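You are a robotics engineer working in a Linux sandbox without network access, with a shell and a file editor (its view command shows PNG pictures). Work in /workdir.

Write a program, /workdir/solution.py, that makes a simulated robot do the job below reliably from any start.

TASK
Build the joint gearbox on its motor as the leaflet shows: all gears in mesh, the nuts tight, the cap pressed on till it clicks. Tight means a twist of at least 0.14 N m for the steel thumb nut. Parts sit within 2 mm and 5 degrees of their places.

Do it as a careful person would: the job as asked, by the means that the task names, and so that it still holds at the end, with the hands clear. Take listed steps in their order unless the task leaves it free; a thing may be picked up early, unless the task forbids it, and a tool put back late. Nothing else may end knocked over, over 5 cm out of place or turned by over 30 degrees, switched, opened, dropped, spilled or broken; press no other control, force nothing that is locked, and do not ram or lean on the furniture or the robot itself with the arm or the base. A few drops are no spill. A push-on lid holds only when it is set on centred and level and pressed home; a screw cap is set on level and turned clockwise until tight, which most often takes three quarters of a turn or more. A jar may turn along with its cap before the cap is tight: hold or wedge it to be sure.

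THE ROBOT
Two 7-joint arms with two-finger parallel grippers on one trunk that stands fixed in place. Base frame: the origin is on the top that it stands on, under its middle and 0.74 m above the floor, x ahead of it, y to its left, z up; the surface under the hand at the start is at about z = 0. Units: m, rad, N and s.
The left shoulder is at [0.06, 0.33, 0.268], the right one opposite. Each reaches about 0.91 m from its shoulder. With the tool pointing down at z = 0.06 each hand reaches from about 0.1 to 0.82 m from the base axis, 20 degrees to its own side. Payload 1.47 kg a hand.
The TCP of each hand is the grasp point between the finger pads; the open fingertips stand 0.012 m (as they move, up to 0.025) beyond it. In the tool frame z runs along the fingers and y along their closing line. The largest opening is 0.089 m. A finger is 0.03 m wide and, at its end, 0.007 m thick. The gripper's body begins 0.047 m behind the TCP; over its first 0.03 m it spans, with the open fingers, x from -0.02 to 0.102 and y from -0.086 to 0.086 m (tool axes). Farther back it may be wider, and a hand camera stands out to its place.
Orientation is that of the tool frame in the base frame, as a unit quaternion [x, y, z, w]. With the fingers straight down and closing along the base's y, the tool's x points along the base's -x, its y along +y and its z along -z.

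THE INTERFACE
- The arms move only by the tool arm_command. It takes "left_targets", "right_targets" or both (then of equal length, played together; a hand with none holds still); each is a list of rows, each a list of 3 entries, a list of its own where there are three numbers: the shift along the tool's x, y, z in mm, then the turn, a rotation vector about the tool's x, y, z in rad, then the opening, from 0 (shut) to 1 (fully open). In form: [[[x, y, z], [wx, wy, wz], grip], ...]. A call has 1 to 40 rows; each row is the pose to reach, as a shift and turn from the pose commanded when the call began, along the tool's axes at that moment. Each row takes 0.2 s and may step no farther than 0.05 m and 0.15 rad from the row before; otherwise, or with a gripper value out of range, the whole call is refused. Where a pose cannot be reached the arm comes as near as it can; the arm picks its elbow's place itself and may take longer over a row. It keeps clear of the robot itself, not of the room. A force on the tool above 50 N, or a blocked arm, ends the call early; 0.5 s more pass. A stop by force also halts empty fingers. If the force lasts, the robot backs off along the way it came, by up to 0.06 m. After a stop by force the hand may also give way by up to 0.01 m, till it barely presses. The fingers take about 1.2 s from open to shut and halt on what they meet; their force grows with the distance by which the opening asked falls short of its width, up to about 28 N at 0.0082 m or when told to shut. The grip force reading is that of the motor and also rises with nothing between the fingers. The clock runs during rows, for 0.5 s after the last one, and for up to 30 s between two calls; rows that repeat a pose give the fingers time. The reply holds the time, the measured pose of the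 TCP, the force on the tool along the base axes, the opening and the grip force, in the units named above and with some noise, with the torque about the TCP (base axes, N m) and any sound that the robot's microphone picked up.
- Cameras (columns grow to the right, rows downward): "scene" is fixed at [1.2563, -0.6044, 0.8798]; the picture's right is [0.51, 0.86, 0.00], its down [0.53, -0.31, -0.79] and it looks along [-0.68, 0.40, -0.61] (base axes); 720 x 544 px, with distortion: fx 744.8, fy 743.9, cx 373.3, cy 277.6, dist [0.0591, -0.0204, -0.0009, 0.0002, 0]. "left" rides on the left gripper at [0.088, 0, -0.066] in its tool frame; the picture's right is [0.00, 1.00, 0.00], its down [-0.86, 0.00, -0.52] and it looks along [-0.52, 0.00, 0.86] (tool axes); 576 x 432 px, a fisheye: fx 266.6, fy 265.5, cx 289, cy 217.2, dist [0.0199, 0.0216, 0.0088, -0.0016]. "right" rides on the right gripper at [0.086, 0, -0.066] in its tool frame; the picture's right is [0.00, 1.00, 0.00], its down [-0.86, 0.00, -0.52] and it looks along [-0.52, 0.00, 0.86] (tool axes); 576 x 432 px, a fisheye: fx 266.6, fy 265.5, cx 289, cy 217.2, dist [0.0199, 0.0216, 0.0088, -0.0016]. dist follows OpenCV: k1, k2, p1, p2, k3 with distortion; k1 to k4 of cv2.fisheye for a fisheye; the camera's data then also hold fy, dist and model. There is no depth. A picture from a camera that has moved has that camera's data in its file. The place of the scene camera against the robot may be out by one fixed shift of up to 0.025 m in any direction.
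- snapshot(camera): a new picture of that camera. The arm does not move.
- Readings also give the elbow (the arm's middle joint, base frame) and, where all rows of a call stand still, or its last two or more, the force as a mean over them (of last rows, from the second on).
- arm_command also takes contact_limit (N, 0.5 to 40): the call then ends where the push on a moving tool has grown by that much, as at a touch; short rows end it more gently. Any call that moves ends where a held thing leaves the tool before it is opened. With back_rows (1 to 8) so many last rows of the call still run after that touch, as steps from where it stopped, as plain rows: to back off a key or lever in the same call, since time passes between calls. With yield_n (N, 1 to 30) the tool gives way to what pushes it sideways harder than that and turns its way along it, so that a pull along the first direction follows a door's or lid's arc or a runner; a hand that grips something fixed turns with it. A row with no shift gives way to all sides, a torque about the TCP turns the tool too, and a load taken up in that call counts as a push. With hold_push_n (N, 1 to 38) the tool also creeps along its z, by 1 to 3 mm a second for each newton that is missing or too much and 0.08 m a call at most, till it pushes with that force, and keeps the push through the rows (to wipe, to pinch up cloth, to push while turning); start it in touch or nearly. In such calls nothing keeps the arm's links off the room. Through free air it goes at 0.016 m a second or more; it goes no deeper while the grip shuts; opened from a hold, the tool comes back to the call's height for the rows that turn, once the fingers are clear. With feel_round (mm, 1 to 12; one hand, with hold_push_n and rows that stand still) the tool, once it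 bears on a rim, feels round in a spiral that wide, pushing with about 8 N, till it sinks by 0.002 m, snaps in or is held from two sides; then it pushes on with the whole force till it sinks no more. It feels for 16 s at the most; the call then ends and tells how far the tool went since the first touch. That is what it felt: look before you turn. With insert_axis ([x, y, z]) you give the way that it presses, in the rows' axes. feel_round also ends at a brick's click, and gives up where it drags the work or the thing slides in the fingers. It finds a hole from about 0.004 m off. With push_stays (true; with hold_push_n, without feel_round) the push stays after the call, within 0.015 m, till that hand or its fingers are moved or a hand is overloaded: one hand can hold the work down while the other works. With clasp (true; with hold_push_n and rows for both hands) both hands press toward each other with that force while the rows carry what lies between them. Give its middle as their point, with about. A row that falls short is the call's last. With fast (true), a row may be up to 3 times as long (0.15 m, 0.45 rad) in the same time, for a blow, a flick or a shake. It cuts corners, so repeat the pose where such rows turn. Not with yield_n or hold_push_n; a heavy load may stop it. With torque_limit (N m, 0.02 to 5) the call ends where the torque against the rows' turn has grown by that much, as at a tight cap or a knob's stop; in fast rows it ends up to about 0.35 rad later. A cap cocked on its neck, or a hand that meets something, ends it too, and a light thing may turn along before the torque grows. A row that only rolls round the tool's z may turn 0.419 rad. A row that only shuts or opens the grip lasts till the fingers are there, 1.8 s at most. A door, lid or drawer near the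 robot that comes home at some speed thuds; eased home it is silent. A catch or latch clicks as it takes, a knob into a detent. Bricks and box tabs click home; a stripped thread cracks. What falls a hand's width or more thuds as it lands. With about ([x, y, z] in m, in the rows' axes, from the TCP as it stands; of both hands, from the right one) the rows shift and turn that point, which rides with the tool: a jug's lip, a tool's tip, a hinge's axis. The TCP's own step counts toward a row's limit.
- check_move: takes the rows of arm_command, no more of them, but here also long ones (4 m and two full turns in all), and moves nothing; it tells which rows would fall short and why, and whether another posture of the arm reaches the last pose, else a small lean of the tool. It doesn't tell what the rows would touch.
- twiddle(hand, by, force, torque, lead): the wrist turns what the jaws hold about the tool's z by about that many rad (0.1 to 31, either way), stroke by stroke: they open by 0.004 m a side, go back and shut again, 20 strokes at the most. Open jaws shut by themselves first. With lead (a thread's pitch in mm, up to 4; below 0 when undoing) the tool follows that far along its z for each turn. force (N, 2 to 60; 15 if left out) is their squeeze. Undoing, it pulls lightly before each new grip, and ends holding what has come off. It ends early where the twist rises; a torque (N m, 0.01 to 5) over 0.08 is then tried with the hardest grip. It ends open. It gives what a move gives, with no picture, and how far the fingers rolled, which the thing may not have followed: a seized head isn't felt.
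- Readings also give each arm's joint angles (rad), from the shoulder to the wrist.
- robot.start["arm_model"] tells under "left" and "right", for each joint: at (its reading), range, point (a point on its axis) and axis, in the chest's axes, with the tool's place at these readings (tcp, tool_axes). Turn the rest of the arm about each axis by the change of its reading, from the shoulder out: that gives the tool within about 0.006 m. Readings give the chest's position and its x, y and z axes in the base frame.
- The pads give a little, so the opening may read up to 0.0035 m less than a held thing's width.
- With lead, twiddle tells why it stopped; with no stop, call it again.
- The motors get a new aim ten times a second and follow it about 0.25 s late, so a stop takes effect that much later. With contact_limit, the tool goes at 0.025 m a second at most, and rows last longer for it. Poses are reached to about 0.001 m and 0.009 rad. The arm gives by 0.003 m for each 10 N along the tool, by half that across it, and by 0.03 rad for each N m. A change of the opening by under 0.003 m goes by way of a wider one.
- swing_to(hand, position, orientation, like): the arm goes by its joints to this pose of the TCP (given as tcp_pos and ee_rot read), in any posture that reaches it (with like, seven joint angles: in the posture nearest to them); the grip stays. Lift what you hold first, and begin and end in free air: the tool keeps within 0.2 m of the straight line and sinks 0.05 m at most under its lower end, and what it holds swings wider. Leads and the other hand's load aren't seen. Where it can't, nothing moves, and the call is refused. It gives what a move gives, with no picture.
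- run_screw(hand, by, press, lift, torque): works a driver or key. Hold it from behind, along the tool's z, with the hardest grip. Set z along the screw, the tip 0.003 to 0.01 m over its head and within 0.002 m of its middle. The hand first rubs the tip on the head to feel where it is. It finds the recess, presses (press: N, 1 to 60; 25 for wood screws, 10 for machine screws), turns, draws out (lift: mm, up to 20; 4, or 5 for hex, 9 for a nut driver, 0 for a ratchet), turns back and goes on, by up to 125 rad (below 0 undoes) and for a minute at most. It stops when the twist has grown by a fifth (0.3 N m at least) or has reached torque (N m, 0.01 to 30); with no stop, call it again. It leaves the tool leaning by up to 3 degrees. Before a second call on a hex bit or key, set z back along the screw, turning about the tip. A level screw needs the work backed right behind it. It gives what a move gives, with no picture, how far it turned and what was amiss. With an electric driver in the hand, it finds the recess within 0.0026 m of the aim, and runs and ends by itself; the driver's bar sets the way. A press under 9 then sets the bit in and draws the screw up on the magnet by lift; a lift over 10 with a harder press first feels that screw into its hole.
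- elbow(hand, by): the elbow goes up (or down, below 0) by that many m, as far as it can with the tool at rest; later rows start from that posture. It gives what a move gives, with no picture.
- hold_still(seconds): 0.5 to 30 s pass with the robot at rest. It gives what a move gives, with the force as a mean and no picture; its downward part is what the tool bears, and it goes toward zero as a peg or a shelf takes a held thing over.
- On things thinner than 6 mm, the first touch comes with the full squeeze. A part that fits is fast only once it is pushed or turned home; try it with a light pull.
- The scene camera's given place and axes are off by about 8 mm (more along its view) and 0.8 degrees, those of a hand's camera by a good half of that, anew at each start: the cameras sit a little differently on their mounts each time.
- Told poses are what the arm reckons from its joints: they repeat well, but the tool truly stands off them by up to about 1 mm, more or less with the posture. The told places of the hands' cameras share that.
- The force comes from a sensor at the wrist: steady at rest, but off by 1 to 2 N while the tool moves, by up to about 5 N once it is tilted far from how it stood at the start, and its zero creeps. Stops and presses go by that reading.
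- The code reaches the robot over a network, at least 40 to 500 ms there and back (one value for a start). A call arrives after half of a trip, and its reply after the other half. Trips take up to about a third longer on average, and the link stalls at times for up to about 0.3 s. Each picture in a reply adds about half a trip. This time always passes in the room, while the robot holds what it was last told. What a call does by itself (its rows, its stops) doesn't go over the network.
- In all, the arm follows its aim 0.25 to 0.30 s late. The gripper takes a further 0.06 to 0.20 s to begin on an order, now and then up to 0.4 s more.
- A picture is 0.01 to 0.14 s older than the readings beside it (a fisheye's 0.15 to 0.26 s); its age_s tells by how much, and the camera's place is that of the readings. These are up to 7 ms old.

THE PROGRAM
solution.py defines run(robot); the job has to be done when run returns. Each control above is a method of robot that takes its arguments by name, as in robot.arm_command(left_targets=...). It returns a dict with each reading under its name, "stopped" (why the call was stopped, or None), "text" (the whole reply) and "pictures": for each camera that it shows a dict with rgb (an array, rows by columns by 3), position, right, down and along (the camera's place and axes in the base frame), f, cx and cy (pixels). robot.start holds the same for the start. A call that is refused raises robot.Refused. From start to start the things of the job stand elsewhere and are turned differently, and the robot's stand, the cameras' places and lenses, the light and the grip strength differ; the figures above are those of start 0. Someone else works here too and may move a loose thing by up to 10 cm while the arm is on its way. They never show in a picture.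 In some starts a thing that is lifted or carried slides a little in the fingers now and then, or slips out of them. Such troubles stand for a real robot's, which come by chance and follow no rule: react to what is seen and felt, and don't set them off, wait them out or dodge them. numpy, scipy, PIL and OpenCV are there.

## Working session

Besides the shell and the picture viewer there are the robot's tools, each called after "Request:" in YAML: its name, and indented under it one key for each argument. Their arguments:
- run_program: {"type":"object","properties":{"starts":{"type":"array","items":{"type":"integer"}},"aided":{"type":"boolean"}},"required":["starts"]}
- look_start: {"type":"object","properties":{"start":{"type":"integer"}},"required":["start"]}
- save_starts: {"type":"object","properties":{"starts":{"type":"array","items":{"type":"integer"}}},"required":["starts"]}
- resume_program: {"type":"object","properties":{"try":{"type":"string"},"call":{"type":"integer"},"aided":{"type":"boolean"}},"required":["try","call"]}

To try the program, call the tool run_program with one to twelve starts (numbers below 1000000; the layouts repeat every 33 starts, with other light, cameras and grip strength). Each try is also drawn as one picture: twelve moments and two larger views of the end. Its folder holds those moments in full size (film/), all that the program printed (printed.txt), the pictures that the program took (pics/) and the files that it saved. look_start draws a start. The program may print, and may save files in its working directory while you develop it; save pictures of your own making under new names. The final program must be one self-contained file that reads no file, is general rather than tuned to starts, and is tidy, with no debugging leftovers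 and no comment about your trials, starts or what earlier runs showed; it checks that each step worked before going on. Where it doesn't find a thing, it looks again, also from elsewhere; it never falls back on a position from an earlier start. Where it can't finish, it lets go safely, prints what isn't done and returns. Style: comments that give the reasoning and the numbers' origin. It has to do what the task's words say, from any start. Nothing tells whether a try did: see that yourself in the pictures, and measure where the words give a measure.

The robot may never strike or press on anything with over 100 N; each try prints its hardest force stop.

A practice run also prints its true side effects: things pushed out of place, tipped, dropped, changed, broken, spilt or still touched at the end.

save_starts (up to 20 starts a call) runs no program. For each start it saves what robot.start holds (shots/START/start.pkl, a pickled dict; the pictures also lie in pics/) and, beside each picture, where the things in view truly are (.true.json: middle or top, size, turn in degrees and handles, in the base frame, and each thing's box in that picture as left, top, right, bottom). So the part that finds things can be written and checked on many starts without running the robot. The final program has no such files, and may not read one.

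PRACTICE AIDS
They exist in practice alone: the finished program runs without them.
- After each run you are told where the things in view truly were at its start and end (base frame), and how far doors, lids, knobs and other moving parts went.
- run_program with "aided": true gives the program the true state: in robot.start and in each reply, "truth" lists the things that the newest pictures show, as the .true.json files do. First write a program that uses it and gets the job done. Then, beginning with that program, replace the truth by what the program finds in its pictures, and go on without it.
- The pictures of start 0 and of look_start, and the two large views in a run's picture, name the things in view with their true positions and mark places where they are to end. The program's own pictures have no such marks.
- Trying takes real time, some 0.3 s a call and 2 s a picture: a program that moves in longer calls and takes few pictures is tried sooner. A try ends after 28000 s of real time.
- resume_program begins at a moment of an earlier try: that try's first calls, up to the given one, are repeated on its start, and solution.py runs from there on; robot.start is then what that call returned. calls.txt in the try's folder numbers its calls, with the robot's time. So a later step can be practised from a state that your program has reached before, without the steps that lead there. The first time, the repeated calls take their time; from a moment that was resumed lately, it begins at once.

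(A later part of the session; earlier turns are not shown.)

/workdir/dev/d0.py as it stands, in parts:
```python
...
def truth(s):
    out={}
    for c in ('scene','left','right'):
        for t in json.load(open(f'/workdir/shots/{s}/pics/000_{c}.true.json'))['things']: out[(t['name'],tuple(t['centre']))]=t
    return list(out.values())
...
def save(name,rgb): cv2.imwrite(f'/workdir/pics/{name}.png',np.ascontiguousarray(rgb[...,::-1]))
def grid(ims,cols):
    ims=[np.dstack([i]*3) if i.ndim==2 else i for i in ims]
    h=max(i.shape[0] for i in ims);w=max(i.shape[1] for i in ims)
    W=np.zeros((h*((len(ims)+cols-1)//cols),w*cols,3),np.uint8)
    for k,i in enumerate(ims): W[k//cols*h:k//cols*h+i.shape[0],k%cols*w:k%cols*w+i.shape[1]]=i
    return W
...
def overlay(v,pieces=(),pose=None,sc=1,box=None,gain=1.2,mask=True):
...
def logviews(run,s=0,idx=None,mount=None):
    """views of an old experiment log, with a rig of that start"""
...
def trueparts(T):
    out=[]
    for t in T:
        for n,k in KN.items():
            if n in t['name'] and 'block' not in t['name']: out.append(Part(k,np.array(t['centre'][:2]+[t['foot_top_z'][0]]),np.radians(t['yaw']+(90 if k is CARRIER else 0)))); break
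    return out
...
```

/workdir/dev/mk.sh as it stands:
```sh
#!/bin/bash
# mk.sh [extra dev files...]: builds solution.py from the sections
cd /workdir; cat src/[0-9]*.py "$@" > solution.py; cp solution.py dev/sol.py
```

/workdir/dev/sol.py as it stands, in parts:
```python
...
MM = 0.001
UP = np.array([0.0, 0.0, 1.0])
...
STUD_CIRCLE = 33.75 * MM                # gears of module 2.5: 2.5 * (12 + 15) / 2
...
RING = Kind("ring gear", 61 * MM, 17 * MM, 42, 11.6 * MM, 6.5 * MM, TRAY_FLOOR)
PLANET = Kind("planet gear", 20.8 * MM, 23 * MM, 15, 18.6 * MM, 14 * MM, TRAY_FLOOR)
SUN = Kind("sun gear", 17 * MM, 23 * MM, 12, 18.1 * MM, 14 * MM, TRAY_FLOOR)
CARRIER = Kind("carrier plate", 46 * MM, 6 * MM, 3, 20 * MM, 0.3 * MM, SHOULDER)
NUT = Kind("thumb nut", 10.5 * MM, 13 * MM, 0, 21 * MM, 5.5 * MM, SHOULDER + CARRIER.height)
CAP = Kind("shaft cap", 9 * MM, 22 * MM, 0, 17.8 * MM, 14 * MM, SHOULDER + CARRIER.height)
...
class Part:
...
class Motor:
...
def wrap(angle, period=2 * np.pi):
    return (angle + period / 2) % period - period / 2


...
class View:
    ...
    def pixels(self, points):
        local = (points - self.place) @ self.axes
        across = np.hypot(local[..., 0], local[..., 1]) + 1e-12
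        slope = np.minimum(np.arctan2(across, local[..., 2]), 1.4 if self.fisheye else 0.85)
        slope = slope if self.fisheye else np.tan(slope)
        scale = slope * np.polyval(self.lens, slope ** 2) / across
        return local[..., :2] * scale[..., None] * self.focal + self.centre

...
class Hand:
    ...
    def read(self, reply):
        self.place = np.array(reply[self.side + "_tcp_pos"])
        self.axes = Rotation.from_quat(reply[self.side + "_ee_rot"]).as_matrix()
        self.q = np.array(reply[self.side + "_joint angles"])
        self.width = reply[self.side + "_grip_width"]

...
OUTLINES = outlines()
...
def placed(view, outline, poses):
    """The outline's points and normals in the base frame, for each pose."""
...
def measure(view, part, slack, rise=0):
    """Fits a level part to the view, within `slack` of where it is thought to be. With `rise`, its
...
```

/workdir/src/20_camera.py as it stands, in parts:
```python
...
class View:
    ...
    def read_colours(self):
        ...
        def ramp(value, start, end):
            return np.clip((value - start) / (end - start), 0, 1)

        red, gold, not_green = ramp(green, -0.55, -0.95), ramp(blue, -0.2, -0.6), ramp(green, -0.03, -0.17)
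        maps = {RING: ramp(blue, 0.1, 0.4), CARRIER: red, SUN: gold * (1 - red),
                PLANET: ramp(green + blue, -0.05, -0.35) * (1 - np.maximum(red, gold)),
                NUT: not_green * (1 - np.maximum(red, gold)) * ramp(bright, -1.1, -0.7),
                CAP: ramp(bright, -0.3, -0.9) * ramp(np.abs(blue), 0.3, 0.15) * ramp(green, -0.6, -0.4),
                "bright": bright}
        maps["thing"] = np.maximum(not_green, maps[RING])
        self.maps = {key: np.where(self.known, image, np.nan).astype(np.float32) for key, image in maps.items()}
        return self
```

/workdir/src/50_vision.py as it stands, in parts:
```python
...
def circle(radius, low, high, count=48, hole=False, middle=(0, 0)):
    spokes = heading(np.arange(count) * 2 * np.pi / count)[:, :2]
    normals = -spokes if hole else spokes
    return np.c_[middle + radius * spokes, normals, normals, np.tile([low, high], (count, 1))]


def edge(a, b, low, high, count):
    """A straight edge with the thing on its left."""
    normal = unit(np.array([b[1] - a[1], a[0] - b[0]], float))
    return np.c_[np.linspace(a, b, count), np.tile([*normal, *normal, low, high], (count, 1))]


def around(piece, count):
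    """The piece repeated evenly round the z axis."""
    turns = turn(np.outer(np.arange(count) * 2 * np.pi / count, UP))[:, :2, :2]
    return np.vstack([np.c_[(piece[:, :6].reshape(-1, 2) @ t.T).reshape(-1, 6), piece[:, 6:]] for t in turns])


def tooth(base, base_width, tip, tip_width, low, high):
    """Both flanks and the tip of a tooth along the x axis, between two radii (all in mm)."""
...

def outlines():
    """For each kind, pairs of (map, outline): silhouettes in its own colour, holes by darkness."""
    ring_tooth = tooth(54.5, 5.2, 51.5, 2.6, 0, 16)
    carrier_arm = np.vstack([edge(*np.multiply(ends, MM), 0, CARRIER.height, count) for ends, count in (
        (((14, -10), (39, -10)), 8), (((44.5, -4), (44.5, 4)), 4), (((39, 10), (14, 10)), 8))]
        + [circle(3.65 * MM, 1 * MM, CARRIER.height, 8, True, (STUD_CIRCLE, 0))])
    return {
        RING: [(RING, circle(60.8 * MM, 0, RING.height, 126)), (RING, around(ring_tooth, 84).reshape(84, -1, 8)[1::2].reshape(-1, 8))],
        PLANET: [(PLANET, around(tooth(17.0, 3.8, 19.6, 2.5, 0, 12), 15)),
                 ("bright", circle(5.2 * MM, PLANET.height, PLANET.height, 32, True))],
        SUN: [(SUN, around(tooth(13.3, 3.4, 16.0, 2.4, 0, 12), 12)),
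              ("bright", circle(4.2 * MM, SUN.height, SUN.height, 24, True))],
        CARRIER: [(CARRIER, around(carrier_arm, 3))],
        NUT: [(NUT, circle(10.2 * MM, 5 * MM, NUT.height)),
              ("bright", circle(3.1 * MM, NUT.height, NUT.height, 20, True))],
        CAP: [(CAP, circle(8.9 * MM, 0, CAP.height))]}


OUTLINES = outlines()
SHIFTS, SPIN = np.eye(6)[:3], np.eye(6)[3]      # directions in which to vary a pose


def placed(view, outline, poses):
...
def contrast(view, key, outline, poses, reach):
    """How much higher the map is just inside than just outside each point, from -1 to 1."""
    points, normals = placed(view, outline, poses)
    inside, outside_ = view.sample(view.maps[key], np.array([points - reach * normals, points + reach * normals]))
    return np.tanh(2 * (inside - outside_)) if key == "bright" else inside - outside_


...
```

View /workdir/pics/m1.png

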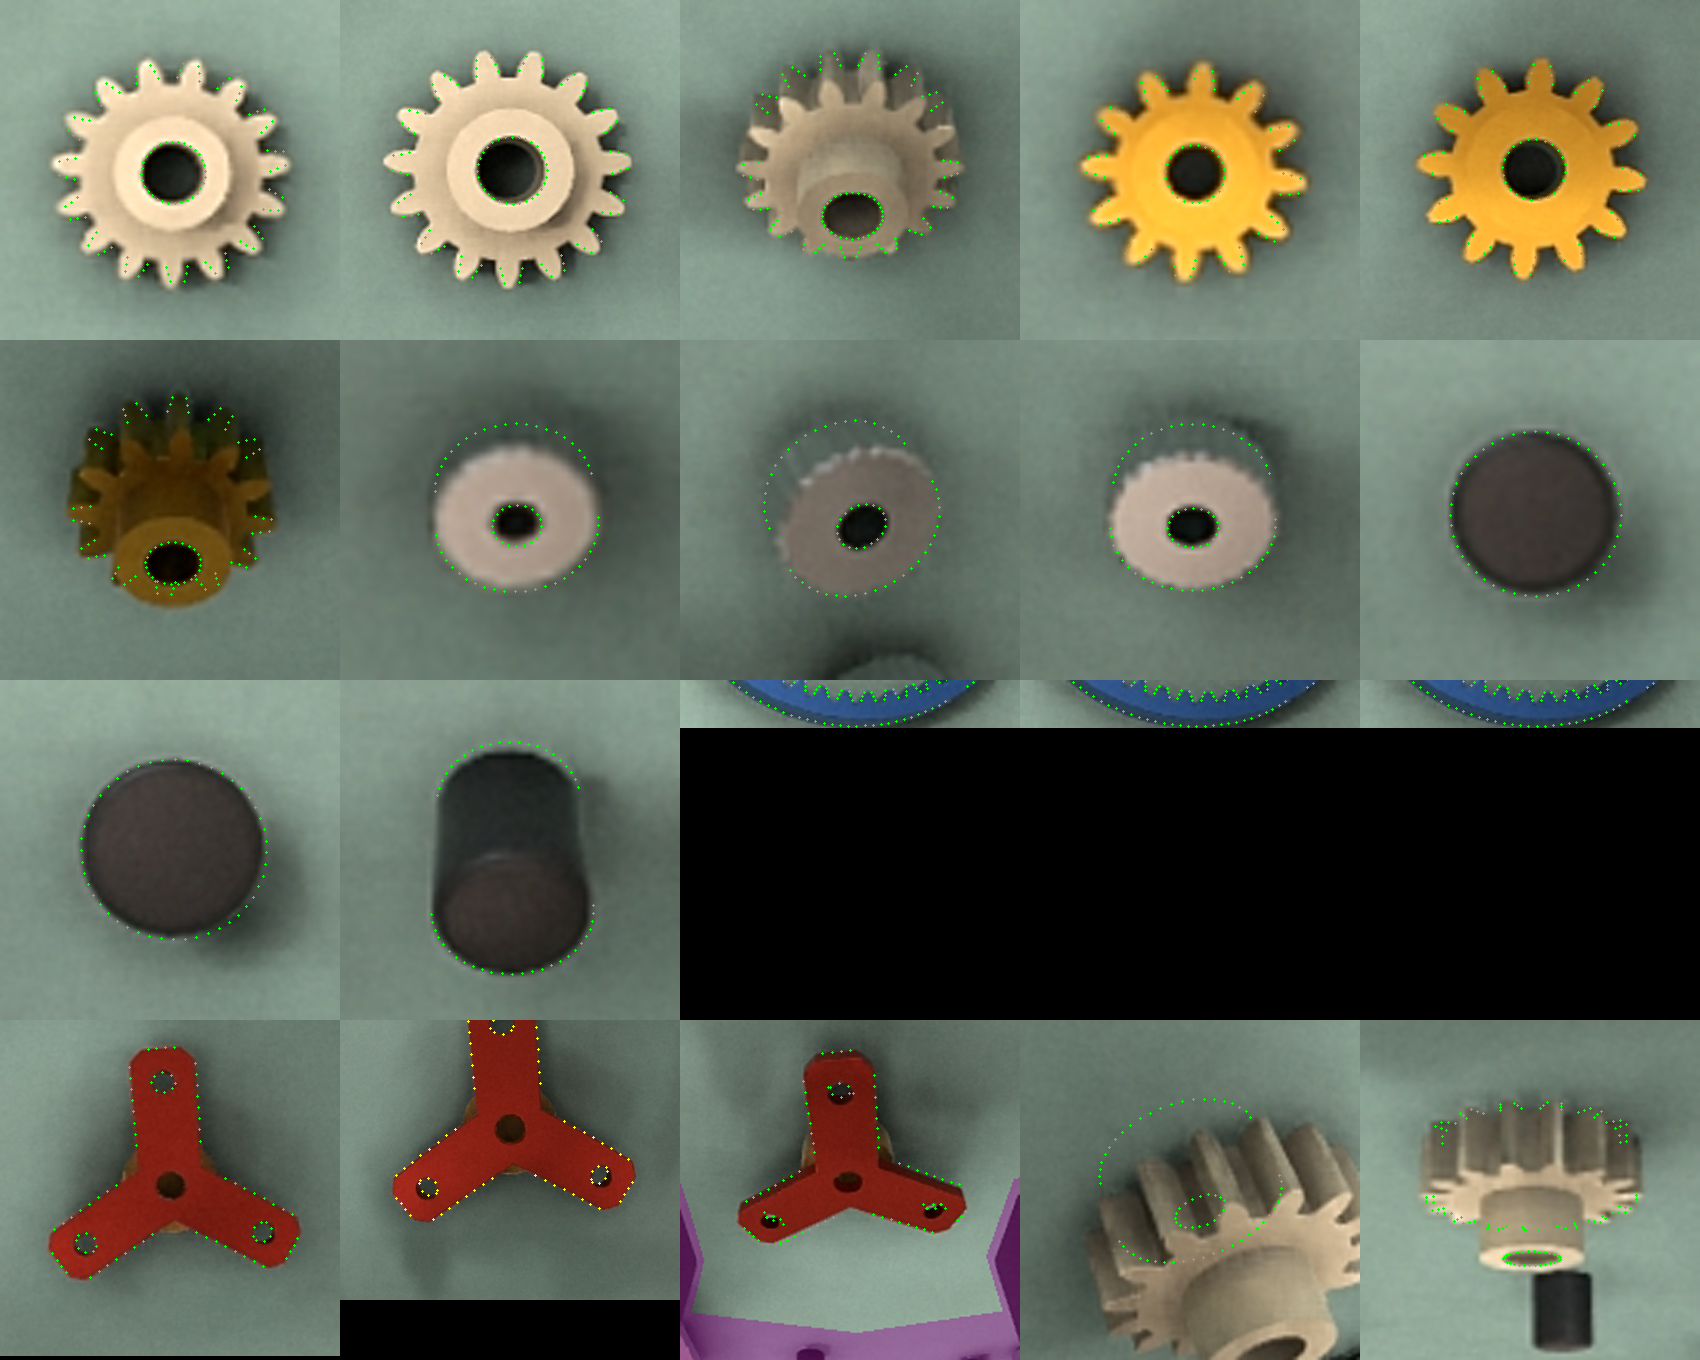

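```bash
cd /workdir && python - <<'EOF'
s=open('src/50_vision.py').read()
a=s.index('def outlines():'); b=s.index('OUTLINES = outlines()')
s=s[:a]+'''def outlines():
    """For each kind, pairs of (map, outline). Colour is coarse in the pictures, so teeth and holes
    are also matched by brightness: top faces catch more light than walls. A nut's wall is left
    out, as it mirrors what is round it."""
    ring_teeth = around(tooth(54.5, 5.2, 51.5, 2.6, 0, 16), 84).reshape(42, 2, -1, 8)[:, 1].reshape(-1, 8)
    carrier_arm = np.vstack([edge(*np.multiply(ends, MM), 0, CARRIER.height, count) for ends, count in (
        (((14, -10), (39, -10)), 8), (((44.5, -4), (44.5, 4)), 4), (((39, 10), (14, 10)), 8))]
        + [circle(3.65 * MM, 1 * MM, CARRIER.height, 8, True, (STUD_CIRCLE, 0))])

    def gear(kind, flanks, bore):
        return [(kind, around(tooth(*flanks, 0, 12), kind.repeats)), ("bright", around(tooth(*flanks, 12, 12), kind.repeats)),
                ("bright", circle(bore * MM, kind.height, kind.height, 40, hole=True))]

    return {RING: [(RING, circle(60.8 * MM, 0, RING.height, 126)), (RING, ring_teeth)],
            PLANET: gear(PLANET, (17.0, 3.8, 19.6, 2.5), 5.2), SUN: gear(SUN, (13.3, 3.4, 16.0, 2.4), 4.2),
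            CARRIER: [(CARRIER, around(carrier_arm, 3))],
            NUT: [(NUT, circle(10.2 * MM, NUT.height, NUT.height, 32)),
                  ("bright", circle(3.1 * MM, NUT.height, NUT.height, 32, hole=True))],
            CAP: [("dark", circle(8.7 * MM, 0, CAP.height - 0.5 * MM))]}


'''+s[b:]
s=s.replace('if key == "bright" else','if key in ("bright", "dark") else')
open('src/50_vision.py','w').write(s)
s=open('src/20_camera.py').read()
s=s.replace('"bright": bright}','"bright": bright, "dark": -bright}')
open('src/20_camera.py','w').write(s)
EOF
dev/mk.sh && cd dev && python m1.py; python - <<'EOF'
import pickle
for r in ('009','011','012','014','015','016','017'):
    L=pickle.load(open(f'/workdir/runs/{r}_start0/log.pkl','rb'))
    print(r,[(i,t,c[0],round(l['right_grip_width']*1000,1),round(l['right_tcp_pos'][2]*1000)) for i,(t,c,o,l) in enumerate(L)])
EOF
```

```text
planet [ 0.362 -0.174  0.134] spot [0.  1.5] fit [ 275.09 -173.52] [0.1 0.5] -0.1 q0.77 0.04s
planet [ 0.362 -0.174  0.059] spot [2.5 1.5] fit [ 274.77 -173.44] [-0.2  0.6] 0.0 q0.91 0.06s
planet_obl [ 0.276 -0.175  0.059] spot [-2.5 -1. ] fit [ 274.69 -173.73] [-0.3  0.3] 0.0 q0.60 0.06s
sun [ 0.376 -0.21   0.134] spot [-1. -1.] fit [ 375.97 -124.09] [-0.  -0.1] 0.5 q0.84 0.05s
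sun [ 0.376 -0.212  0.059] spot [ 1.5 -1. ] fit [ 376.11 -124.23] [ 0.1 -0.2] 0.3 q0.86 0.06s
sun_obl [ 0.376 -0.124  0.06 ] spot [-1.  4.] fit [ 375.67 -124.09] [-0.3 -0.1] 0.7 q0.48 0.05s
nut [ 0.7   -0.094  0.134] spot [3.5 1. ] fit [739.66 -86.09] [ 0.7 -0.1] -159.0 q0.83 0.01s
nut [ 0.699 -0.093  0.06 ] spot [3. 3.] fit [681.78 -42.94] [-0.2  0.1] 137.0 q0.97 0.01s
nut_obl [ 0.612 -0.093  0.06 ] spot [5.5 0.5] fit [612.69 -93.03] [ 0.7 -0. ] -81.0 q0.96 0.01s
cap [ 0.66  -0.02   0.134] spot [1. 0.] fit [573.88 -19.91] [-0.1  0.1] 105.0 q0.86 0.00s
cap [ 0.661 -0.02   0.06 ] spot [1.  2.5] fit [573.84 -20.  ] [-0.2  0. ] 105.0 q0.83 0.01s
cap_obl [ 0.574 -0.021  0.06 ] spot [1. 0.] fit [573.28 -20.09] [-0.7 -0.1] 105.0 q0.95 0.01s
ring not spotted ['carrier plate', 'sun gear', 'shaft cap', 'planet gear', 'planet gear', 'thumb nut', 'thumb nut']
ring [0.393 0.018 0.2  ] spot [0. 0.] fit [191.47  60.14] [-0.5  0.1] -0.2 q0.23 0.05s
ring not spotted ['carrier plate', 'sun gear', 'shaft cap', 'planet gear', 'planet gear', 'thumb nut', 'thumb nut']
ring [0.393 0.018 0.2  ] spot [0. 0.] fit [191.58  60.36] [-0.4  0.4] -0.6 q0.23 0.08s
ring_obl not spotted ['carrier plate', 'sun gear', 'shaft cap', 'planet gear', 'planet gear', 'thumb nut', 'thumb nut']
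ring_obl [0.393 0.018 0.2  ] spot [0. 0.] fit [191.58  60.45] [-0.4  0.5] -0.6 q0.23 0.09s
carrier [0.594 0.065 0.134] spot [  1. -13.] fit [594.91 146.47] [ 0.9 -6.5] -0.6 q1.00 0.02s
carrier [0.594 0.066 0.059] spot [  1.  -10.5] fit [594.81 146.25] [ 0.8 -6.7] -0.6 q1.00 0.02s
carrier_obl [0.594 0.153 0.06 ] spot [ 1. -8.] fit [595.09 146.13] [ 1.1 -6.9] 0.3 q0.70 0.02s
nut_side [ 0.568 -0.138  0.05 ] spot [-112.  -32.] fit [ 500.78 -130.94] [-111.2  -37.9] -81.0 q0.33 0.01s
planet_side not spotted ['sun gear']
planet_side [ 0.454 -0.153  0.05 ] spot [0. 0.] fit [ 500.53 -108.16] [ 0.5 -0.2] -0.3 q0.32 0.05s
009 [(0, 'ring', 'r', 88.8, 150), (1, 'ringheld', 'r', 11.6, 32), (2, 'ringup', 'r', 11.6, 140), (3, 'ringover', 'r', 11.6, 95), (4, 'ringin', 'r', 11.6, 88), (5, 'ringdone', 'r', 21.9, 150), (6, 'pl', 'r', 34.0, 150), (7, 'pl1', 'r', 18.9, 40), (8, 'pl2', 'r', 18.1, 40), (9, 'plup', 'r', 18.1, 150), (10, 'plover', 'r', 18.1, 137), (11, 'plin', 'r', 18.1, 116), (12, 'pldone', 'r', 23.2, 150), (13, 'pl', 'r', 34.3, 150), (14, 'pl1', 'r', 18.9, 40), (15, 'pl2', 'r', 18.9, 40), (16, 'plup', 'r', 18.9, 150), (17, 'plover', 'r', 18.9, 137), (18, 'plin', 'r', 18.9, 114), (19, 'pldone', 'r', 22.7, 150)]
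011 [(0, 'ringin', 'r', 11.6, 84), (1, 'ringdone', 'r', 21.9, 150), (2, 'pl', 'r', 34.0, 155), (3, 'plover', 'r', 0.0, 140), (4, 'plin', 'r', 0.0, 117), (5, 'pldone', 'r', 22.7, 144), (6, 'pl', 'r', 34.0, 143), (7, 'plover', 'r', 18.9, 134), (8, 'plin', 'r', 18.9, 113), (9, 'pldone', 'r', 22.7, 150)]
012 [(0, 'a', 'r', 21.9, 150), (1, 'pl', 'r', 34.0, 151), (2, 'plover', 'r', 18.1, 140), (3, 'plin', 'r', 18.1, 95), (4, 'pldone', 'r', 23.2, 143), (5, 'pl', 'r', 34.3, 144), (6, 'plover', 'r', 18.9, 133), (7, 'plin', 'r', 18.9, 113), (8, 'plin', 'r', 18.9, 113), (9, 'plin', 'r', 18.9, 113), (10, 'plin', 'r', 18.9, 113), (11, 'pldone', 'r', 22.7, 147), (12, 'pl', 'l', 22.7, 300), (13, 'plover', 'l', 22.7, 300), (14, 'plin', 'l', 22.7, 300), (15, 'pldone', 'l', 22.7, 300)]
014 [(0, 'pldone', 'r', 23.2, 150), (1, 'pl', 'r', 34.3, 150), (2, 'plover', 'r', 18.9, 139), (3, 'pldone', 'r', 22.7, 150), (4, 'pl', 'r', 33.5, 150), (5, 'lean', 'r', 18.9, 80), (6, 'relay', 'r', 30.0, 120), (7, 'pl', 'r', 34.0, 150), (8, 'plover', 'r', 18.9, 139), (9, 'pldone', 'r', 22.7, 150), (10, 'pl', 'r', 33.5, 150), (11, 'sunover', 'r', 18.1, 139), (12, 'sunin', 'r', 18.1, 95), (13, 'sundone', 'r', 23.2, 149)]
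015 [(0, 'car', 'r', 34.0, 150), (1, 'carup', 'r', 0.0, 97), (2, 'carover', 'r', 0.0, 124), (3, 'carin', 'r', 0.0, 109), (4, 'cardone', 'r', 25.9, 150), (5, 'pl', 'r', 34.0, 150), (6, 'nutup', 'r', 21.3, 150), (7, 'nutover', 'r', 21.3, 128), (8, 'nuton', 'r', 21.3, 123), (9, 'nuton', 'r', 21.3, 122), (10, 'tw', 'r', 32.1, 117), (11, 'tw', 'r', 31.6, 115)]
016 [(0, 'car', 'r', 34.0, 130), (1, 'carup', 'r', 20.0, 140), (2, 'carover', 'r', 20.0, 124), (3, 'carin', 'r', 20.0, 101), (4, 'cardone', 'r', 26.5, 150), (5, 'pl', 'r', 34.3, 150), (6, 'nutup', 'r', 21.3, 150), (7, 'nutover', 'r', 21.3, 128), (8, 'nuton', 'r', 21.3, 122), (9, 'nuton', 'r', 20.8, 118), (10, 'tw', 'r', 32.1, 116), (11, 'tw', 'r', 32.1, 116), (12, 'tw', 'r', 32.1, 115), (13, 'tw', 'r', 32.1, 114), (14, 'tw', 'r', 31.6, 111), (15, 'nutdone', 'r', 31.6, 150), (16, 'pl', 'r', 33.5, 150), (17, 'capup', 'r', 18.1, 150)]
017 [(0, 'tw', 'r', 31.6, 110), (1, 'tw', 'r', 31.6, 110), (2, 'nutdone', 'r', 31.6, 150), (3, 'pl', 'r', 33.5, 150), (4, 'capup', 'r', 17.5, 150), (5, 'capover', 'r', 17.5, 137), (6, 'capon', 'r', 17.5, 120), (7, 'capon', 'r', 17.5, 120), (8, 'capon', 'r', 17.5, 119), (9, 'capon', 'r', 17.5, 119), (10, 'capdone', 'r', 26.5, 150), (11, 'capdone', 'r', 0.0, 160)]
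```

```bash
cd /workdir/dev && cat > m2.py <<'EOF'
from d0 import *
m=np.load('mount0.npy'); ims=[]
M=Motor(np.array([.4302,.0303,0]),0,np.pi/2)
def crop(v,f):
    u=v.pixels(f.place+UP*.01).round().astype(int); r=int((f.kind.radius+.014)/np.linalg.norm(f.place-v.place)*270); box=(max(u[0]-r,0),max(u[1]-r,0),u[0]+r,u[1]+r)
    return overlay(v,OUTLINES[f.kind],np.r_[f.place,f.angle,0,0],sc=170/r,box=box,gain=1)
for run,i,k,rise in (('009',0,RING,0),('009',2,RING,4),('009',3,RING,4),('009',5,RING,4),('009',9,PLANET,4),('009',10,PLANET,4),('014',0,PLANET,4),('014',2,PLANET,4),('014',9,PLANET,4),('014',9,RING,4),('014',11,SUN,4),('014',13,SUN,4),('016',1,CARRIER,4),('016',2,CARRIER,4),('016',4,CARRIER,4),('016',6,NUT,4),('016',7,NUT,4),('017',2,NUT,4),('017',4,CAP,4),('017',10,CAP,4)):
    room,H,(v,)=logviews(run+'_start0',idx=[i],mount=m); T=v.truth if isinstance(v.truth,list) else v.truth['things']
    t=min((p for p in trueparts(T) if p.kind is k),key=lambda p:np.linalg.norm(p.place-v.tcp))
    if k is CARRIER: t.place[:2]-=sum((lambda a:np.array([a[:,0].max()+a[:,0].min(),a[:,1].max()+a[:,1].min()])/2)(placed(v,OUTLINES[CARRIER][0][1],np.array([[0,0,0,t.angle,0,0]]))[0][0]) for _ in [0])
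    t0=time.time(); f,q=measure(v,Part(k,t.place+[.001,-.001,.001*(rise>0)],0),.003,rise*MM); dt=time.time()-t0
    print(run,v.tag,k.name,(t.place*1000).round(1),((f.place-t.place)*1000).round(1),'%.1f'%np.degrees(wrap(f.angle-t.angle,k.period)),'q%.2f %.2fs'%(q,dt))
    ims.append(crop(v,f))
save('m1',grid(ims,5))
EOF
python m2.py
```

```text
009 ring ring gear [192.  60.   0.] [ 0.3 -0.1  0. ] -0.1 q0.67 0.10s
009 ringup ring gear [192.  60. 107.] [ 0.3 -0.7  0.7] 0.2 q0.72 0.44s
009 ringover ring gear [430.  30.  62.] [ 0.1 -0.6  0.6] 0.2 q0.64 0.40s
009 ringdone ring gear [431.  30.  52.] [-0.4 -0.6  0.4] 0.5 q0.50 0.34s
009 plup planet gear [ 275. -175.  110.] [-2.2 -2.1  4.9] -8.9 q0.15 0.19s
009 plover planet gear [431.  64.  97.] [-0.9  0.1  1.7] -0.2 q0.28 0.24s
014 pldone planet gear [430.  63.  52.] [-0.6  0.7  1.2] 0.6 q0.40 0.20s
014 plover planet gear [401.  12.  96.] [-1.   2.2  2.3] 1.9 q0.44 0.24s
014 pldone planet gear [459.  13.  52.] [-0.2 -0.7  2.5] 0.4 q0.53 0.17s
014 pldone ring gear [430.  29.  52.] [ 0.5  0.9 -0.5] -0.2 q0.57 0.45s
014 sunover sun gear [430.  30.  97.] [-1.5 -0.1  2.1] 0.1 q0.54 0.31s
014 sundone sun gear [430.  30.  52.] [-0.3  0.1  0.4] 0.2 q0.12 0.19s
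016 carup carrier plate [593.4 144.9 115. ] [ 2.   0.4 -0.2] -0.3 q0.70 0.05s
016 carover carrier plate [430.   28.8  99. ] [-0.3  1.1 -0.2] -0.3 q0.91 0.05s
016 cardone carrier plate [431.   27.8  76. ] [-0.7  2.2 -0.9] -0.3 q0.85 0.05s
016 nutup thumb nut [612. -93. 120.] [ 0.6  0.2 -0.5] -81.0 q0.97 0.02s
016 nutover thumb nut [460.  13.  98.] [ 3.8  0.6 -3.9] -81.0 q0.88 0.02s
017 nutdone thumb nut [459.  13.  82.] [4.2 1.3 5. ] -56.0 q0.47 0.03s
017 capup shaft cap [574. -20. 113.] [ 2.2 -0.1 -2.2] 105.0 q0.99 0.01s
017 capdone shaft cap [430.  30.  82.] [-0.7  0.8 -4.1] 105.0 q0.25 0.02s
```

View /workdir/pics/m1.png

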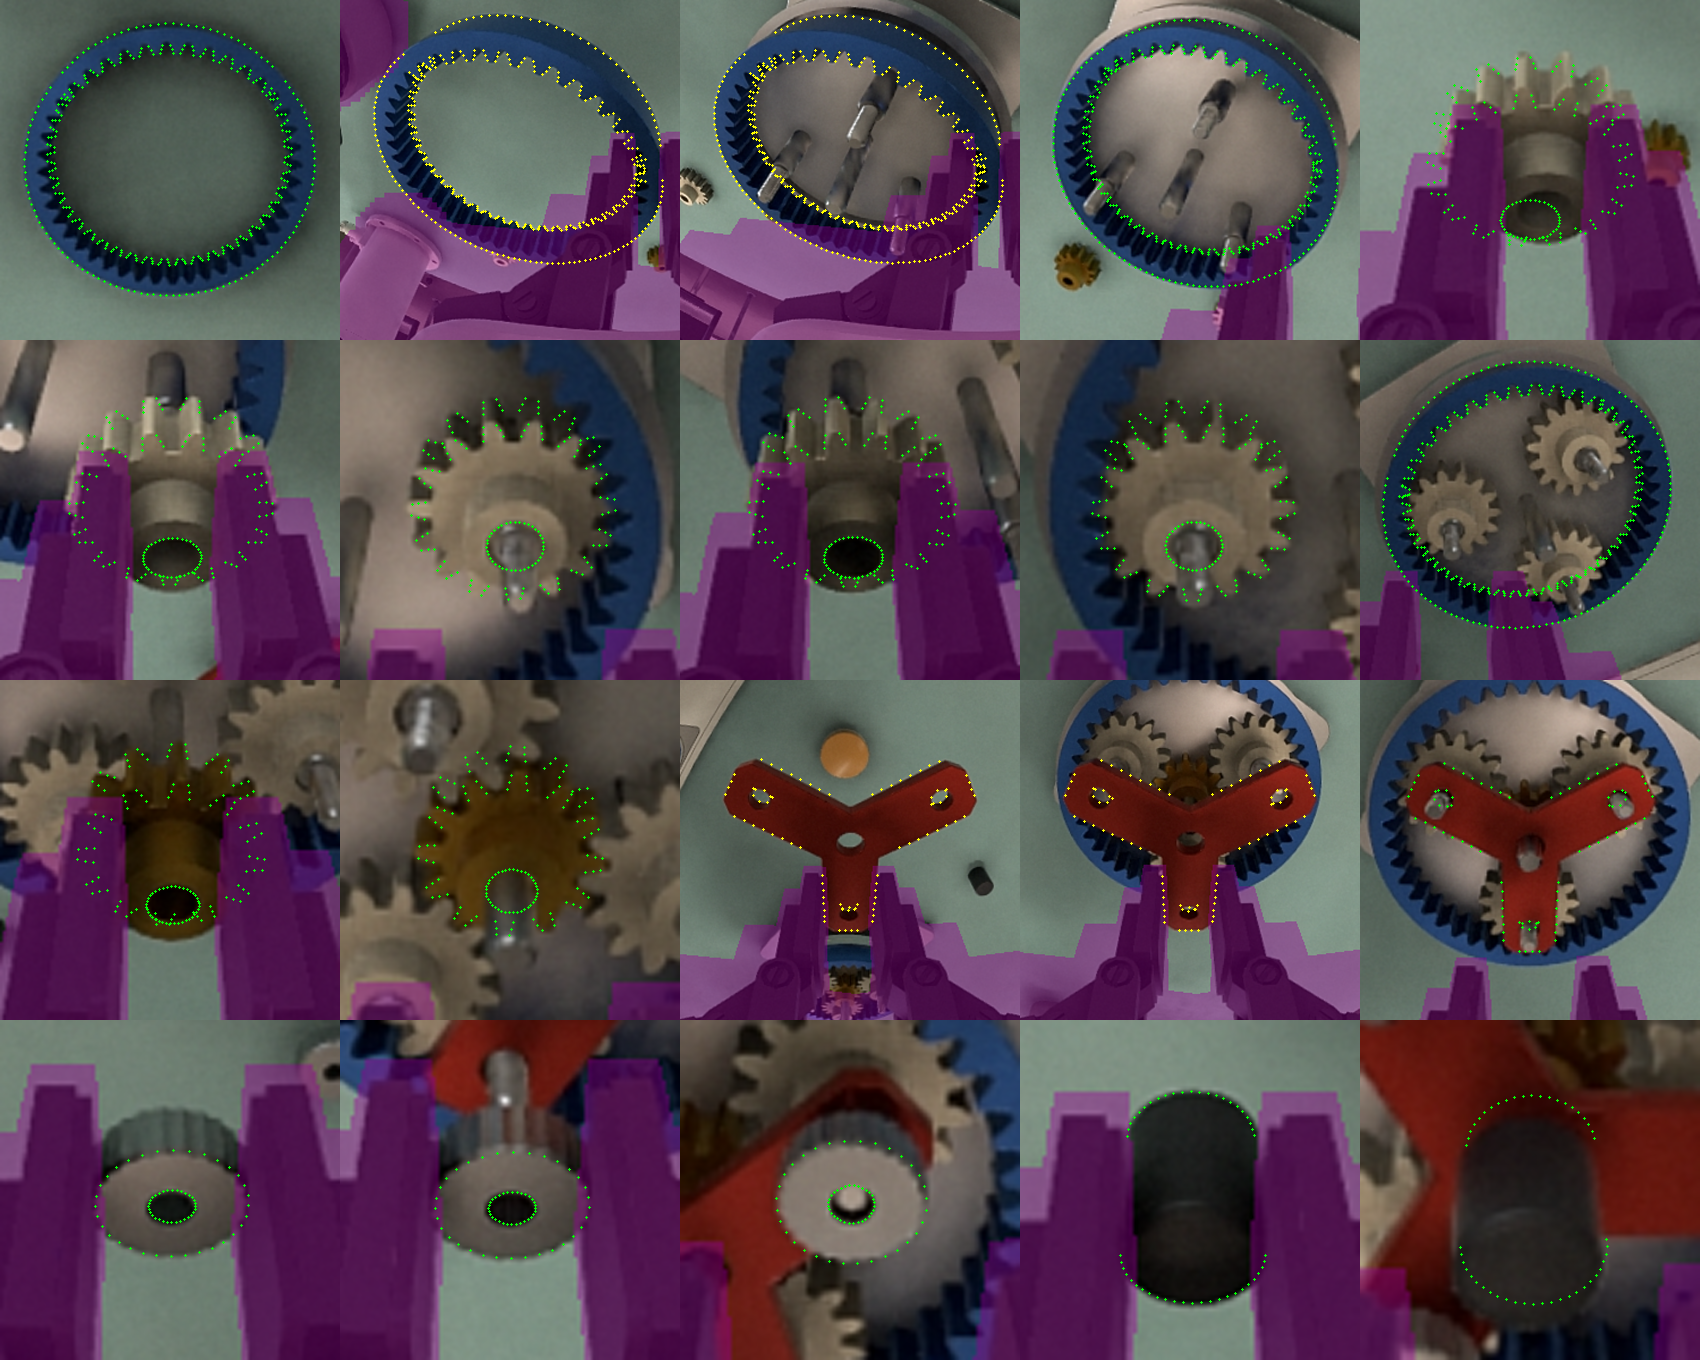

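```bash
cd /workdir && cat dev/t6.py dev/t7.py dev/t8.py; cut -c1-260 runs/016_start0/printed.txt | tail -32; cut -c1-260 runs/017_start0/printed.txt | tail -32;  cut -c1-260 runs/018_start0/printed.txt; df -h /workdir | tail -1
```

```text
def run(robot):
    x=X(robot)
    c=np.array([.595,.146,0]); a=np.radians(-145); R=D(a); g=c+heading(a)*.031
    x.swing([.5,.05,.16],R); x.to(at_height(g,.13),R,w=.034,hold=2); x.snap('car'); x.tell('carrier'); x.tell('block')
    x.to(at_height(g,.07)); x.to(at_height(g,.0135+.0254),hold=1); x.go(w=0,hold=2,tag='shut'); x.to(at_height(g,.14),hold=2); x.snap('carup'); x.tell('carrier'); x.tell('block')
    b=np.radians(-150); R=D(b); g=M+heading(b)*.031
    x.to(at_height(g,.15),R); x.to(at_height(g,.124),hold=2); x.snap('carover'); x.tell('carrier')
    insert(x,.0755+.0254,R,'carrier'); x.snap('carin'); x.tell('carrier')
    x.go(w=.026,hold=3,quiet=True); x.down(.15,hold=2,quiet=True); x.snap('cardone'); x.tell('carrier')
    x.swing([.5,-.05,.16],D(0)); pick(x,'nut',[.612,-.093],.005); x.snap('nutup'); x.tell('nut',[.612,-.093])
    s=STUDS[2]; R=D(0)
    x.to(at_height(s,.14),R); x.to(at_height(s,.128),hold=2); x.snap('nutover'); x.tell('nut',M)
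    x.down(.110,step=.001,contact_limit=3,tag='touch'); x.snap('nuton'); x.tell('nut',M)
    x.rows([[0,0,0]]*4,hold_push_n=4,tag='push'); x.snap('nuton'); x.tell('nut',M)
    for by in (1,1,2,25,12):
        x.last=robot.twiddle(hand='right',by=by,lead=1.0,torque=.2); x.aim.pop('right',None); x.rep('twiddle'); x.snap('tw'); x.tell('nut',M)
        if x.last['stopped']: x.text(); break
    x.g['right']=None; x.down(.15,hold=2); x.snap('nutdone')
    pick(x,'cap',[.574,-.02],.012); x.snap('capup'); x.tell('cap')
    R=D(0); x.to(at_height(M,.15),R); x.to(at_height(M,.137),hold=2); x.snap('capover'); x.tell('cap')
    x.down(.115,step=.001,contact_limit=4,tag='touch'); x.snap('capon'); x.tell('cap')
    x.down(.115,step=.001,contact_limit=10,tag='touch'); x.snap('capon'); x.tell('cap')
    x.down(.110,step=.001,contact_limit=20,tag='touch'); x.snap('capon'); x.tell('cap'); x.text()
def run(robot):
    x=X(robot); print(x.last['right_joint angles'])
    for by in (12,6):
        x.last=robot.twiddle(hand='right',by=by,lead=1.0,torque=.2); x.aim.pop('right',None); x.rep('twiddle'); x.text(); x.snap('tw'); x.tell('nut',M)
    x.g['right']=None; x.down(.15,hold=2); x.snap('nutdone'); x.swing([.5,0,.16],D(0))
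    pick(x,'cap',[.574,-.02],.012); x.snap('capup'); x.tell('cap')
    R=D(0); x.to(at_height(M,.15),R); x.to(at_height(M,.137),hold=2); x.snap('capover'); x.tell('cap')
    x.down(.115,step=.001,contact_limit=4,tag='touch'); x.snap('capon'); x.tell('cap')
    x.down(.115,step=.001,contact_limit=10,tag='touch'); x.snap('capon'); x.tell('cap')
    x.down(.110,step=.001,contact_limit=20,tag='touch'); x.snap('capon'); x.tell('cap'); x.text()
    x.down(.110,step=.001,contact_limit=30,tag='touch'); x.snap('capon'); x.tell('cap'); x.text()
    x.go(w=.026,hold=3,quiet=True); x.down(.15,hold=2,quiet=True); x.snap('capdone'); x.tell('cap')
    x.go(w=0,hold=4); x.down(.12,step=.001,contact_limit=35,tag='press'); x.text(); x.down(.16,hold=2); x.snap('capdone'); x.tell('cap')
def run(robot):
    x=X(robot)
    print(robot.start['arm_model']['right']['range'])
    for rows in ([[[0,0,50],[0,0,0],.5]],[[[0,0,50],[0,0,0],.5],[[-500,0,50],[0,0,0],.5]],[[[300,-60,100],[0,0,0],.5]]):
        r=robot.check_move(right_targets=rows); print(r)
    try: print(robot.swing_to(hand='right',position=[1.2,0,.2],orientation=[0,1,0,0])['stopped'])
    except robot.Refused as e: print('refused',e)
    r=robot.snapshot(camera='right'); print({k:v for k,v in r.items() if k not in('pictures','truth')}, {k:v for k,v in r['pictures']['right'].items() if k!='rgb'})
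swing t157 [500.1  50.3 160. ] e[0.1 0.3 0. ][-3  3  0] F [-0.1, -0.1, 0.0] T [0.01, -0.02, 0.01] w 0.0232 0.1  
   truth carrier plate [0.594, 0.153, 0.017] 5.0 0 [0.014, 0.02]
   truth round wooden block [0.595, 0.146, 0.007] -97.0 0 [0.0, 0.014]
shut t163 [569.5 128.3  39.1] e[-0.1  0.1  0.2][-1  2  0] F [-0.2, -0.1, 0.1] T [0.02, -0.04, 0.01] w 0.02 27.2  
   truth carrier plate [0.595, 0.152, 0.118] 5.0 0 [0.115, 0.121]
   truth round wooden block [0.595, 0.146, 0.007] -97.0 0 [0.0, 0.014]
   truth carrier plate [0.43, 0.037, 0.102] 0.0 0 [0.099, 0.105]
touch t172 [402.8  14.6 100.9] e[-0.5 -0.1  0.5][ 2 -1 -4] F [-0.3, -0.1, -0.1] T [0.0, -0.04, 0.01] w 0.02 27.5  
   truth carrier plate [0.43, 0.037, 0.079] 0.0 0 [0.076, 0.082]
   truth carrier plate [0.431, 0.036, 0.079] 0.0 0 [0.076, 0.082]
swing t180 [499.9 -50.3 160.2] e[-0.1 -0.3  0.2][-2  4  2] F [-0.2, 0.0, 0.2] T [0.0, -0.04, 0.01] w 0.0265 0.0  
shut t187 [611.9 -92.8  30.5] e[-0.1  0.2  0.1][0 2 2] F [-0.5, 0.0, 0.0] T [0.02, -0.06, 0.01] w 0.0213 28.7  
   truth steel thumb nut [0.612, -0.093, 0.126] 81.0 0 [0.12, 0.133]
   truth steel thumb nut [0.46, 0.013, 0.104] 81.0 0 [0.098, 0.111]
touch t195 [459.4  13.2 121.9] e[ 0.  -0.1 11.9][0 2 2] F [-0.5, -0.1, -0.1] T [0.01, -0.03, 0.01] w 0.0213 27.9 the force on the tool changed by as much as was asked; the c 
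   truth steel thumb nut [0.46, 0.013, 0.098] 81.0 0 [0.091, 0.104]
push t197 [459.1  13.1 117.8]  F [-2.1, -1.4, 4.1] T [-0.01, 0.01, 0.01] w 0.0208 27.8  
   truth steel thumb nut [0.459, 0.013, 0.094] 80.0 0 [0.088, 0.101]
twiddle t204 [459.2  13.5 115.8]  F [-0.4, 0.0, 0.0] T [0.0, -0.07, 0.01] w 0.0321 0.2  [('fingers rolled', 0.995), ('strokes', 1)]
   truth steel thumb nut [0.459, 0.013, 0.094] 22.0 0 [0.087, 0.1]
twiddle t211 [459.4  13.5 115.6]  F [-0.4, 0.0, -0.1] T [0.01, -0.07, 0.01] w 0.0321 0.0  [('fingers rolled', 0.995), ('strokes', 1)]
   truth steel thumb nut [0.459, 0.013, 0.094] -35.0 0 [0.087, 0.1]
twiddle t220 [459.5  13.  115.3]  F [-0.4, -0.1, -0.1] T [0.02, -0.06, 0.01] w 0.0321 0.1  [('fingers rolled', 2.007), ('strokes', 2)]
   truth steel thumb nut [0.459, 0.013, 0.093] -150.0 0 [0.087, 0.1]
twiddle t281 [459.7  13.4 113.7]  F [-0.3, 0.0, -0.1] T [0.0, -0.05, 0.01] w 0.0321 0.0  [('fingers rolled', 16.93), ('strokes', 6)]
   truth steel thumb nut [0.459, 0.013, 0.091] -42.0 0 [0.084, 0.097]
twiddle t330 [459.5  12.7 111.2]  F [-0.4, 0.1, -0.2] T [-0.02, -0.06, 0.01] w 0.0316 0.1  [('fingers rolled', 12.008), ('strokes', 5)]
   truth steel thumb nut [0.459, 0.013, 0.089] -15.0 0 [0.082, 0.095]
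go t332 [459.4  12.2 150. ] e[-0.1 -0.5  0. ][0 0 0] F [-0.5, 0.0, -0.4] T [0.0, -0.08, 0.01] w 0.0316 0.0  
shut t341 [574.  -20.3  36.8] e[ 0.  -0.3 -0.6][4 8 0] F [-0.4, 0.0, -0.1] T [-0.01, -0.07, 0.01] w 0.0181 27.6  
   truth shaft cap [0.574, -0.02, 0.124] -105.0 0 [0.113, 0.135]
SHORT t348 [451.3  20.4 149.5] e[21.1 -9.8 -0.5][ 4  2 18] F [-0.6, 0.1, -0.2] T [-0.02, -0.1, 0.02] w 0.0181 27.9  [('right hand out of reach, approached as far as the arm can', 'row 1 (row 1: joint 7 at its end (1 is at the shoulder); short by 0.024 m and 0.
[0.721, 0.319, -0.016, 1.988, 0.019, 0.824, 2.22]
twiddle t366 [459.3  12.8 110.2]  F [-0.3, 0.1, -0.1] T [-0.02, -0.06, 0.02] w 0.0316 0.1 the twist at the wrist rose to the torque asked for [('fingers rolled', 5.061), ('strokes', 4)]
   TEXT fingers rolled: 5.061 | strokes: 4 | stopped: the twist at the wrist rose to the torque asked for
   truth steel thumb nut [0.459, 0.013, 0.088] 57.0 0 [0.082, 0.095]
twiddle t378 [459.1  12.9 110. ]  F [-0.3, 0.0, 0.0] T [-0.01, -0.06, 0.02] w 0.0316 0.1 the twist at the wrist rose to the torque asked for [('fingers rolled', 0.017), ('strokes', 2)]
   TEXT fingers rolled: 0.017 | strokes: 2 | stopped: the twist at the wrist rose to the torque asked for
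   truth steel thumb nut [0.459, 0.013, 0.088] 56.0 0 [0.082, 0.095]
go t380 [459.2  12.8 150.1] e[ 0.1 -0.1  0.1][0 0 0] F [-0.5, 0.1, -0.3] T [-0.02, -0.08, 0.01] w 0.0316 0.0  
swing t384 [500.   -0.6 159.9] e[ 0.  -0.6 -0.1][0 2 0] F [-0.3, 0.3, -0.2] T [-0.03, -0.06, 0.02] w 0.0316 0.0  
shut t391 [573.6 -19.5  37.3] e[-0.4  0.5 -0.1][-2  2 -2] F [-0.3, 0.3, 0.3] T [-0.03, -0.05, 0.02] w 0.0175 28.2  
   truth shaft cap [0.574, -0.02, 0.124] -105.0 0 [0.113, 0.135]
   truth shaft cap [0.43, 0.03, 0.111] -105.0 0 [0.1, 0.122]
touch t401 [430.2  30.3 120.2] e[0.  0.1 5.2][-2  2 -2] F [-0.2, 0.2, 0.3] T [-0.01, -0.05, 0.02] w 0.0175 27.8 the force on the tool changed by as much as was asked; the c 
   truth shaft cap [0.43, 0.03, 0.094] -105.0 0 [0.083, 0.105]
touch t404 [430.4  30.4 120.2] e[0.2 0.1 5.2][0 0 0] F [-0.6, -0.3, 1.1] T [0.0, -0.05, 0.02] w 0.0175 27.9 the force on the tool changed by as much as was asked; the c 
   truth shaft cap [0.43, 0.03, 0.094] -105.0 0 [0.083, 0.105]
touch t407 [430.4  30.3 119.1] e[ 0.  -0.1  9.1][-4  0  0] F [-7.3, -6.6, 17.3] T [-0.25, 0.1, 0.01] w 0.0175 28.6  [('heard', 'snap')]
   truth shaft cap [0.43, 0.03, 0.093] -105.0 0 [0.082, 0.104]
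   TEXT right joints allow a turn about the tool's z of: [6.109, -0.698] | heard: snap
touch t408 [430.4  30.3 119.1] e[ 0.  -0.1  9.1][-4  0  0] F [-7.3, -6.6, 17.2] T [-0.25, 0.11, 0.01] w 0.0175 28.5  
   truth shaft cap [0.43, 0.03, 0.093] -105.0 0 [0.082, 0.104]
   TEXT right joints allow a turn about the tool's z of: [6.109, -0.698]
   truth shaft cap [0.43, 0.03, 0.093] -105.0 0 [0.082, 0.104]
go t414 [430.   30.4 150. ] e[-0.4  0.   0. ][-2  0  0] F [-0.4, 0.1, -0.2] T [-0.02, -0.08, 0.02] w 0.0 20.4  
press t421 [429.8  31.2 128.6] e[-0.6  0.8  8.6][-2  0  2] F [-8.7, -6.2, 17.1] T [-0.18, 0.12, 0.01] w 0.0 21.8  
   TEXT right joints allow a turn about the tool's z of: [6.109, -0.698]
go t423 [429.7  30.2 159.5] e[-0.7 -0.2 -0.5][-2  0 -2] F [-0.4, 0.1, -0.2] T [-0.02, -0.08, 0.02] w 0.0 20.5  
   truth shaft cap [0.43, 0.03, 0.093] -105.0 0 [0.082, 0.104]
[[-3.05433, 3.05433], [-2.02458, 2.05949], [-3.05433, 3.05433], [-0.05236, 3.15905], [-3.05433, 3.05433], [-1.65806, 3.10669], [-3.05433, 3.05433]]
{'stopped': None, 'text': 'every row is in reach', 'every row is in reach': '', 'truth': [{'name': 'ring gear', 'centre': [0.192, 0.06, 0.009], 'size': [0.122, 0.122, 0.017], 'yaw': 19.0, 'tilt': 0, 'foot_top_z': [0.0, 0.017]}, {'name': 'planet gear', 'centre'
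{'stopped': None, 'text': 'right hand would fall short: row 2 (row 2: joint 1 at its end (1 is at the shoulder); short by 0.15 m and 0.0 rad; no clear posture reaches the last pose from here)', 'right hand would fall short': 'row 2 (row 2: joint 1 at its end (
{'stopped': None, 'text': "right hand would fall short: row 1 (row 1: the arm would meet the robot's body; short by 0.132 m and 0.0 rad; no clear posture reaches the last pose from here)", 'right hand would fall short': "row 1 (row 1: the arm would meet the ro
refused it found no way there; nothing moved
{'stopped': None, 'text': 'taken', 'taken': ''} {'position': array([ 0.302 , -0.2512,  0.3644]), 'right': array([ 9.e-04,  1.e+00, -5.e-04]), 'down': array([ 8.547e-01, -5.000e-04,  5.192e-01]), 'along': array([ 0.5192, -0.0009, -0.8547]), 'f': 266.6, 'cx': 28
/dev/vda        252G  1.8G   80G   3% /
```

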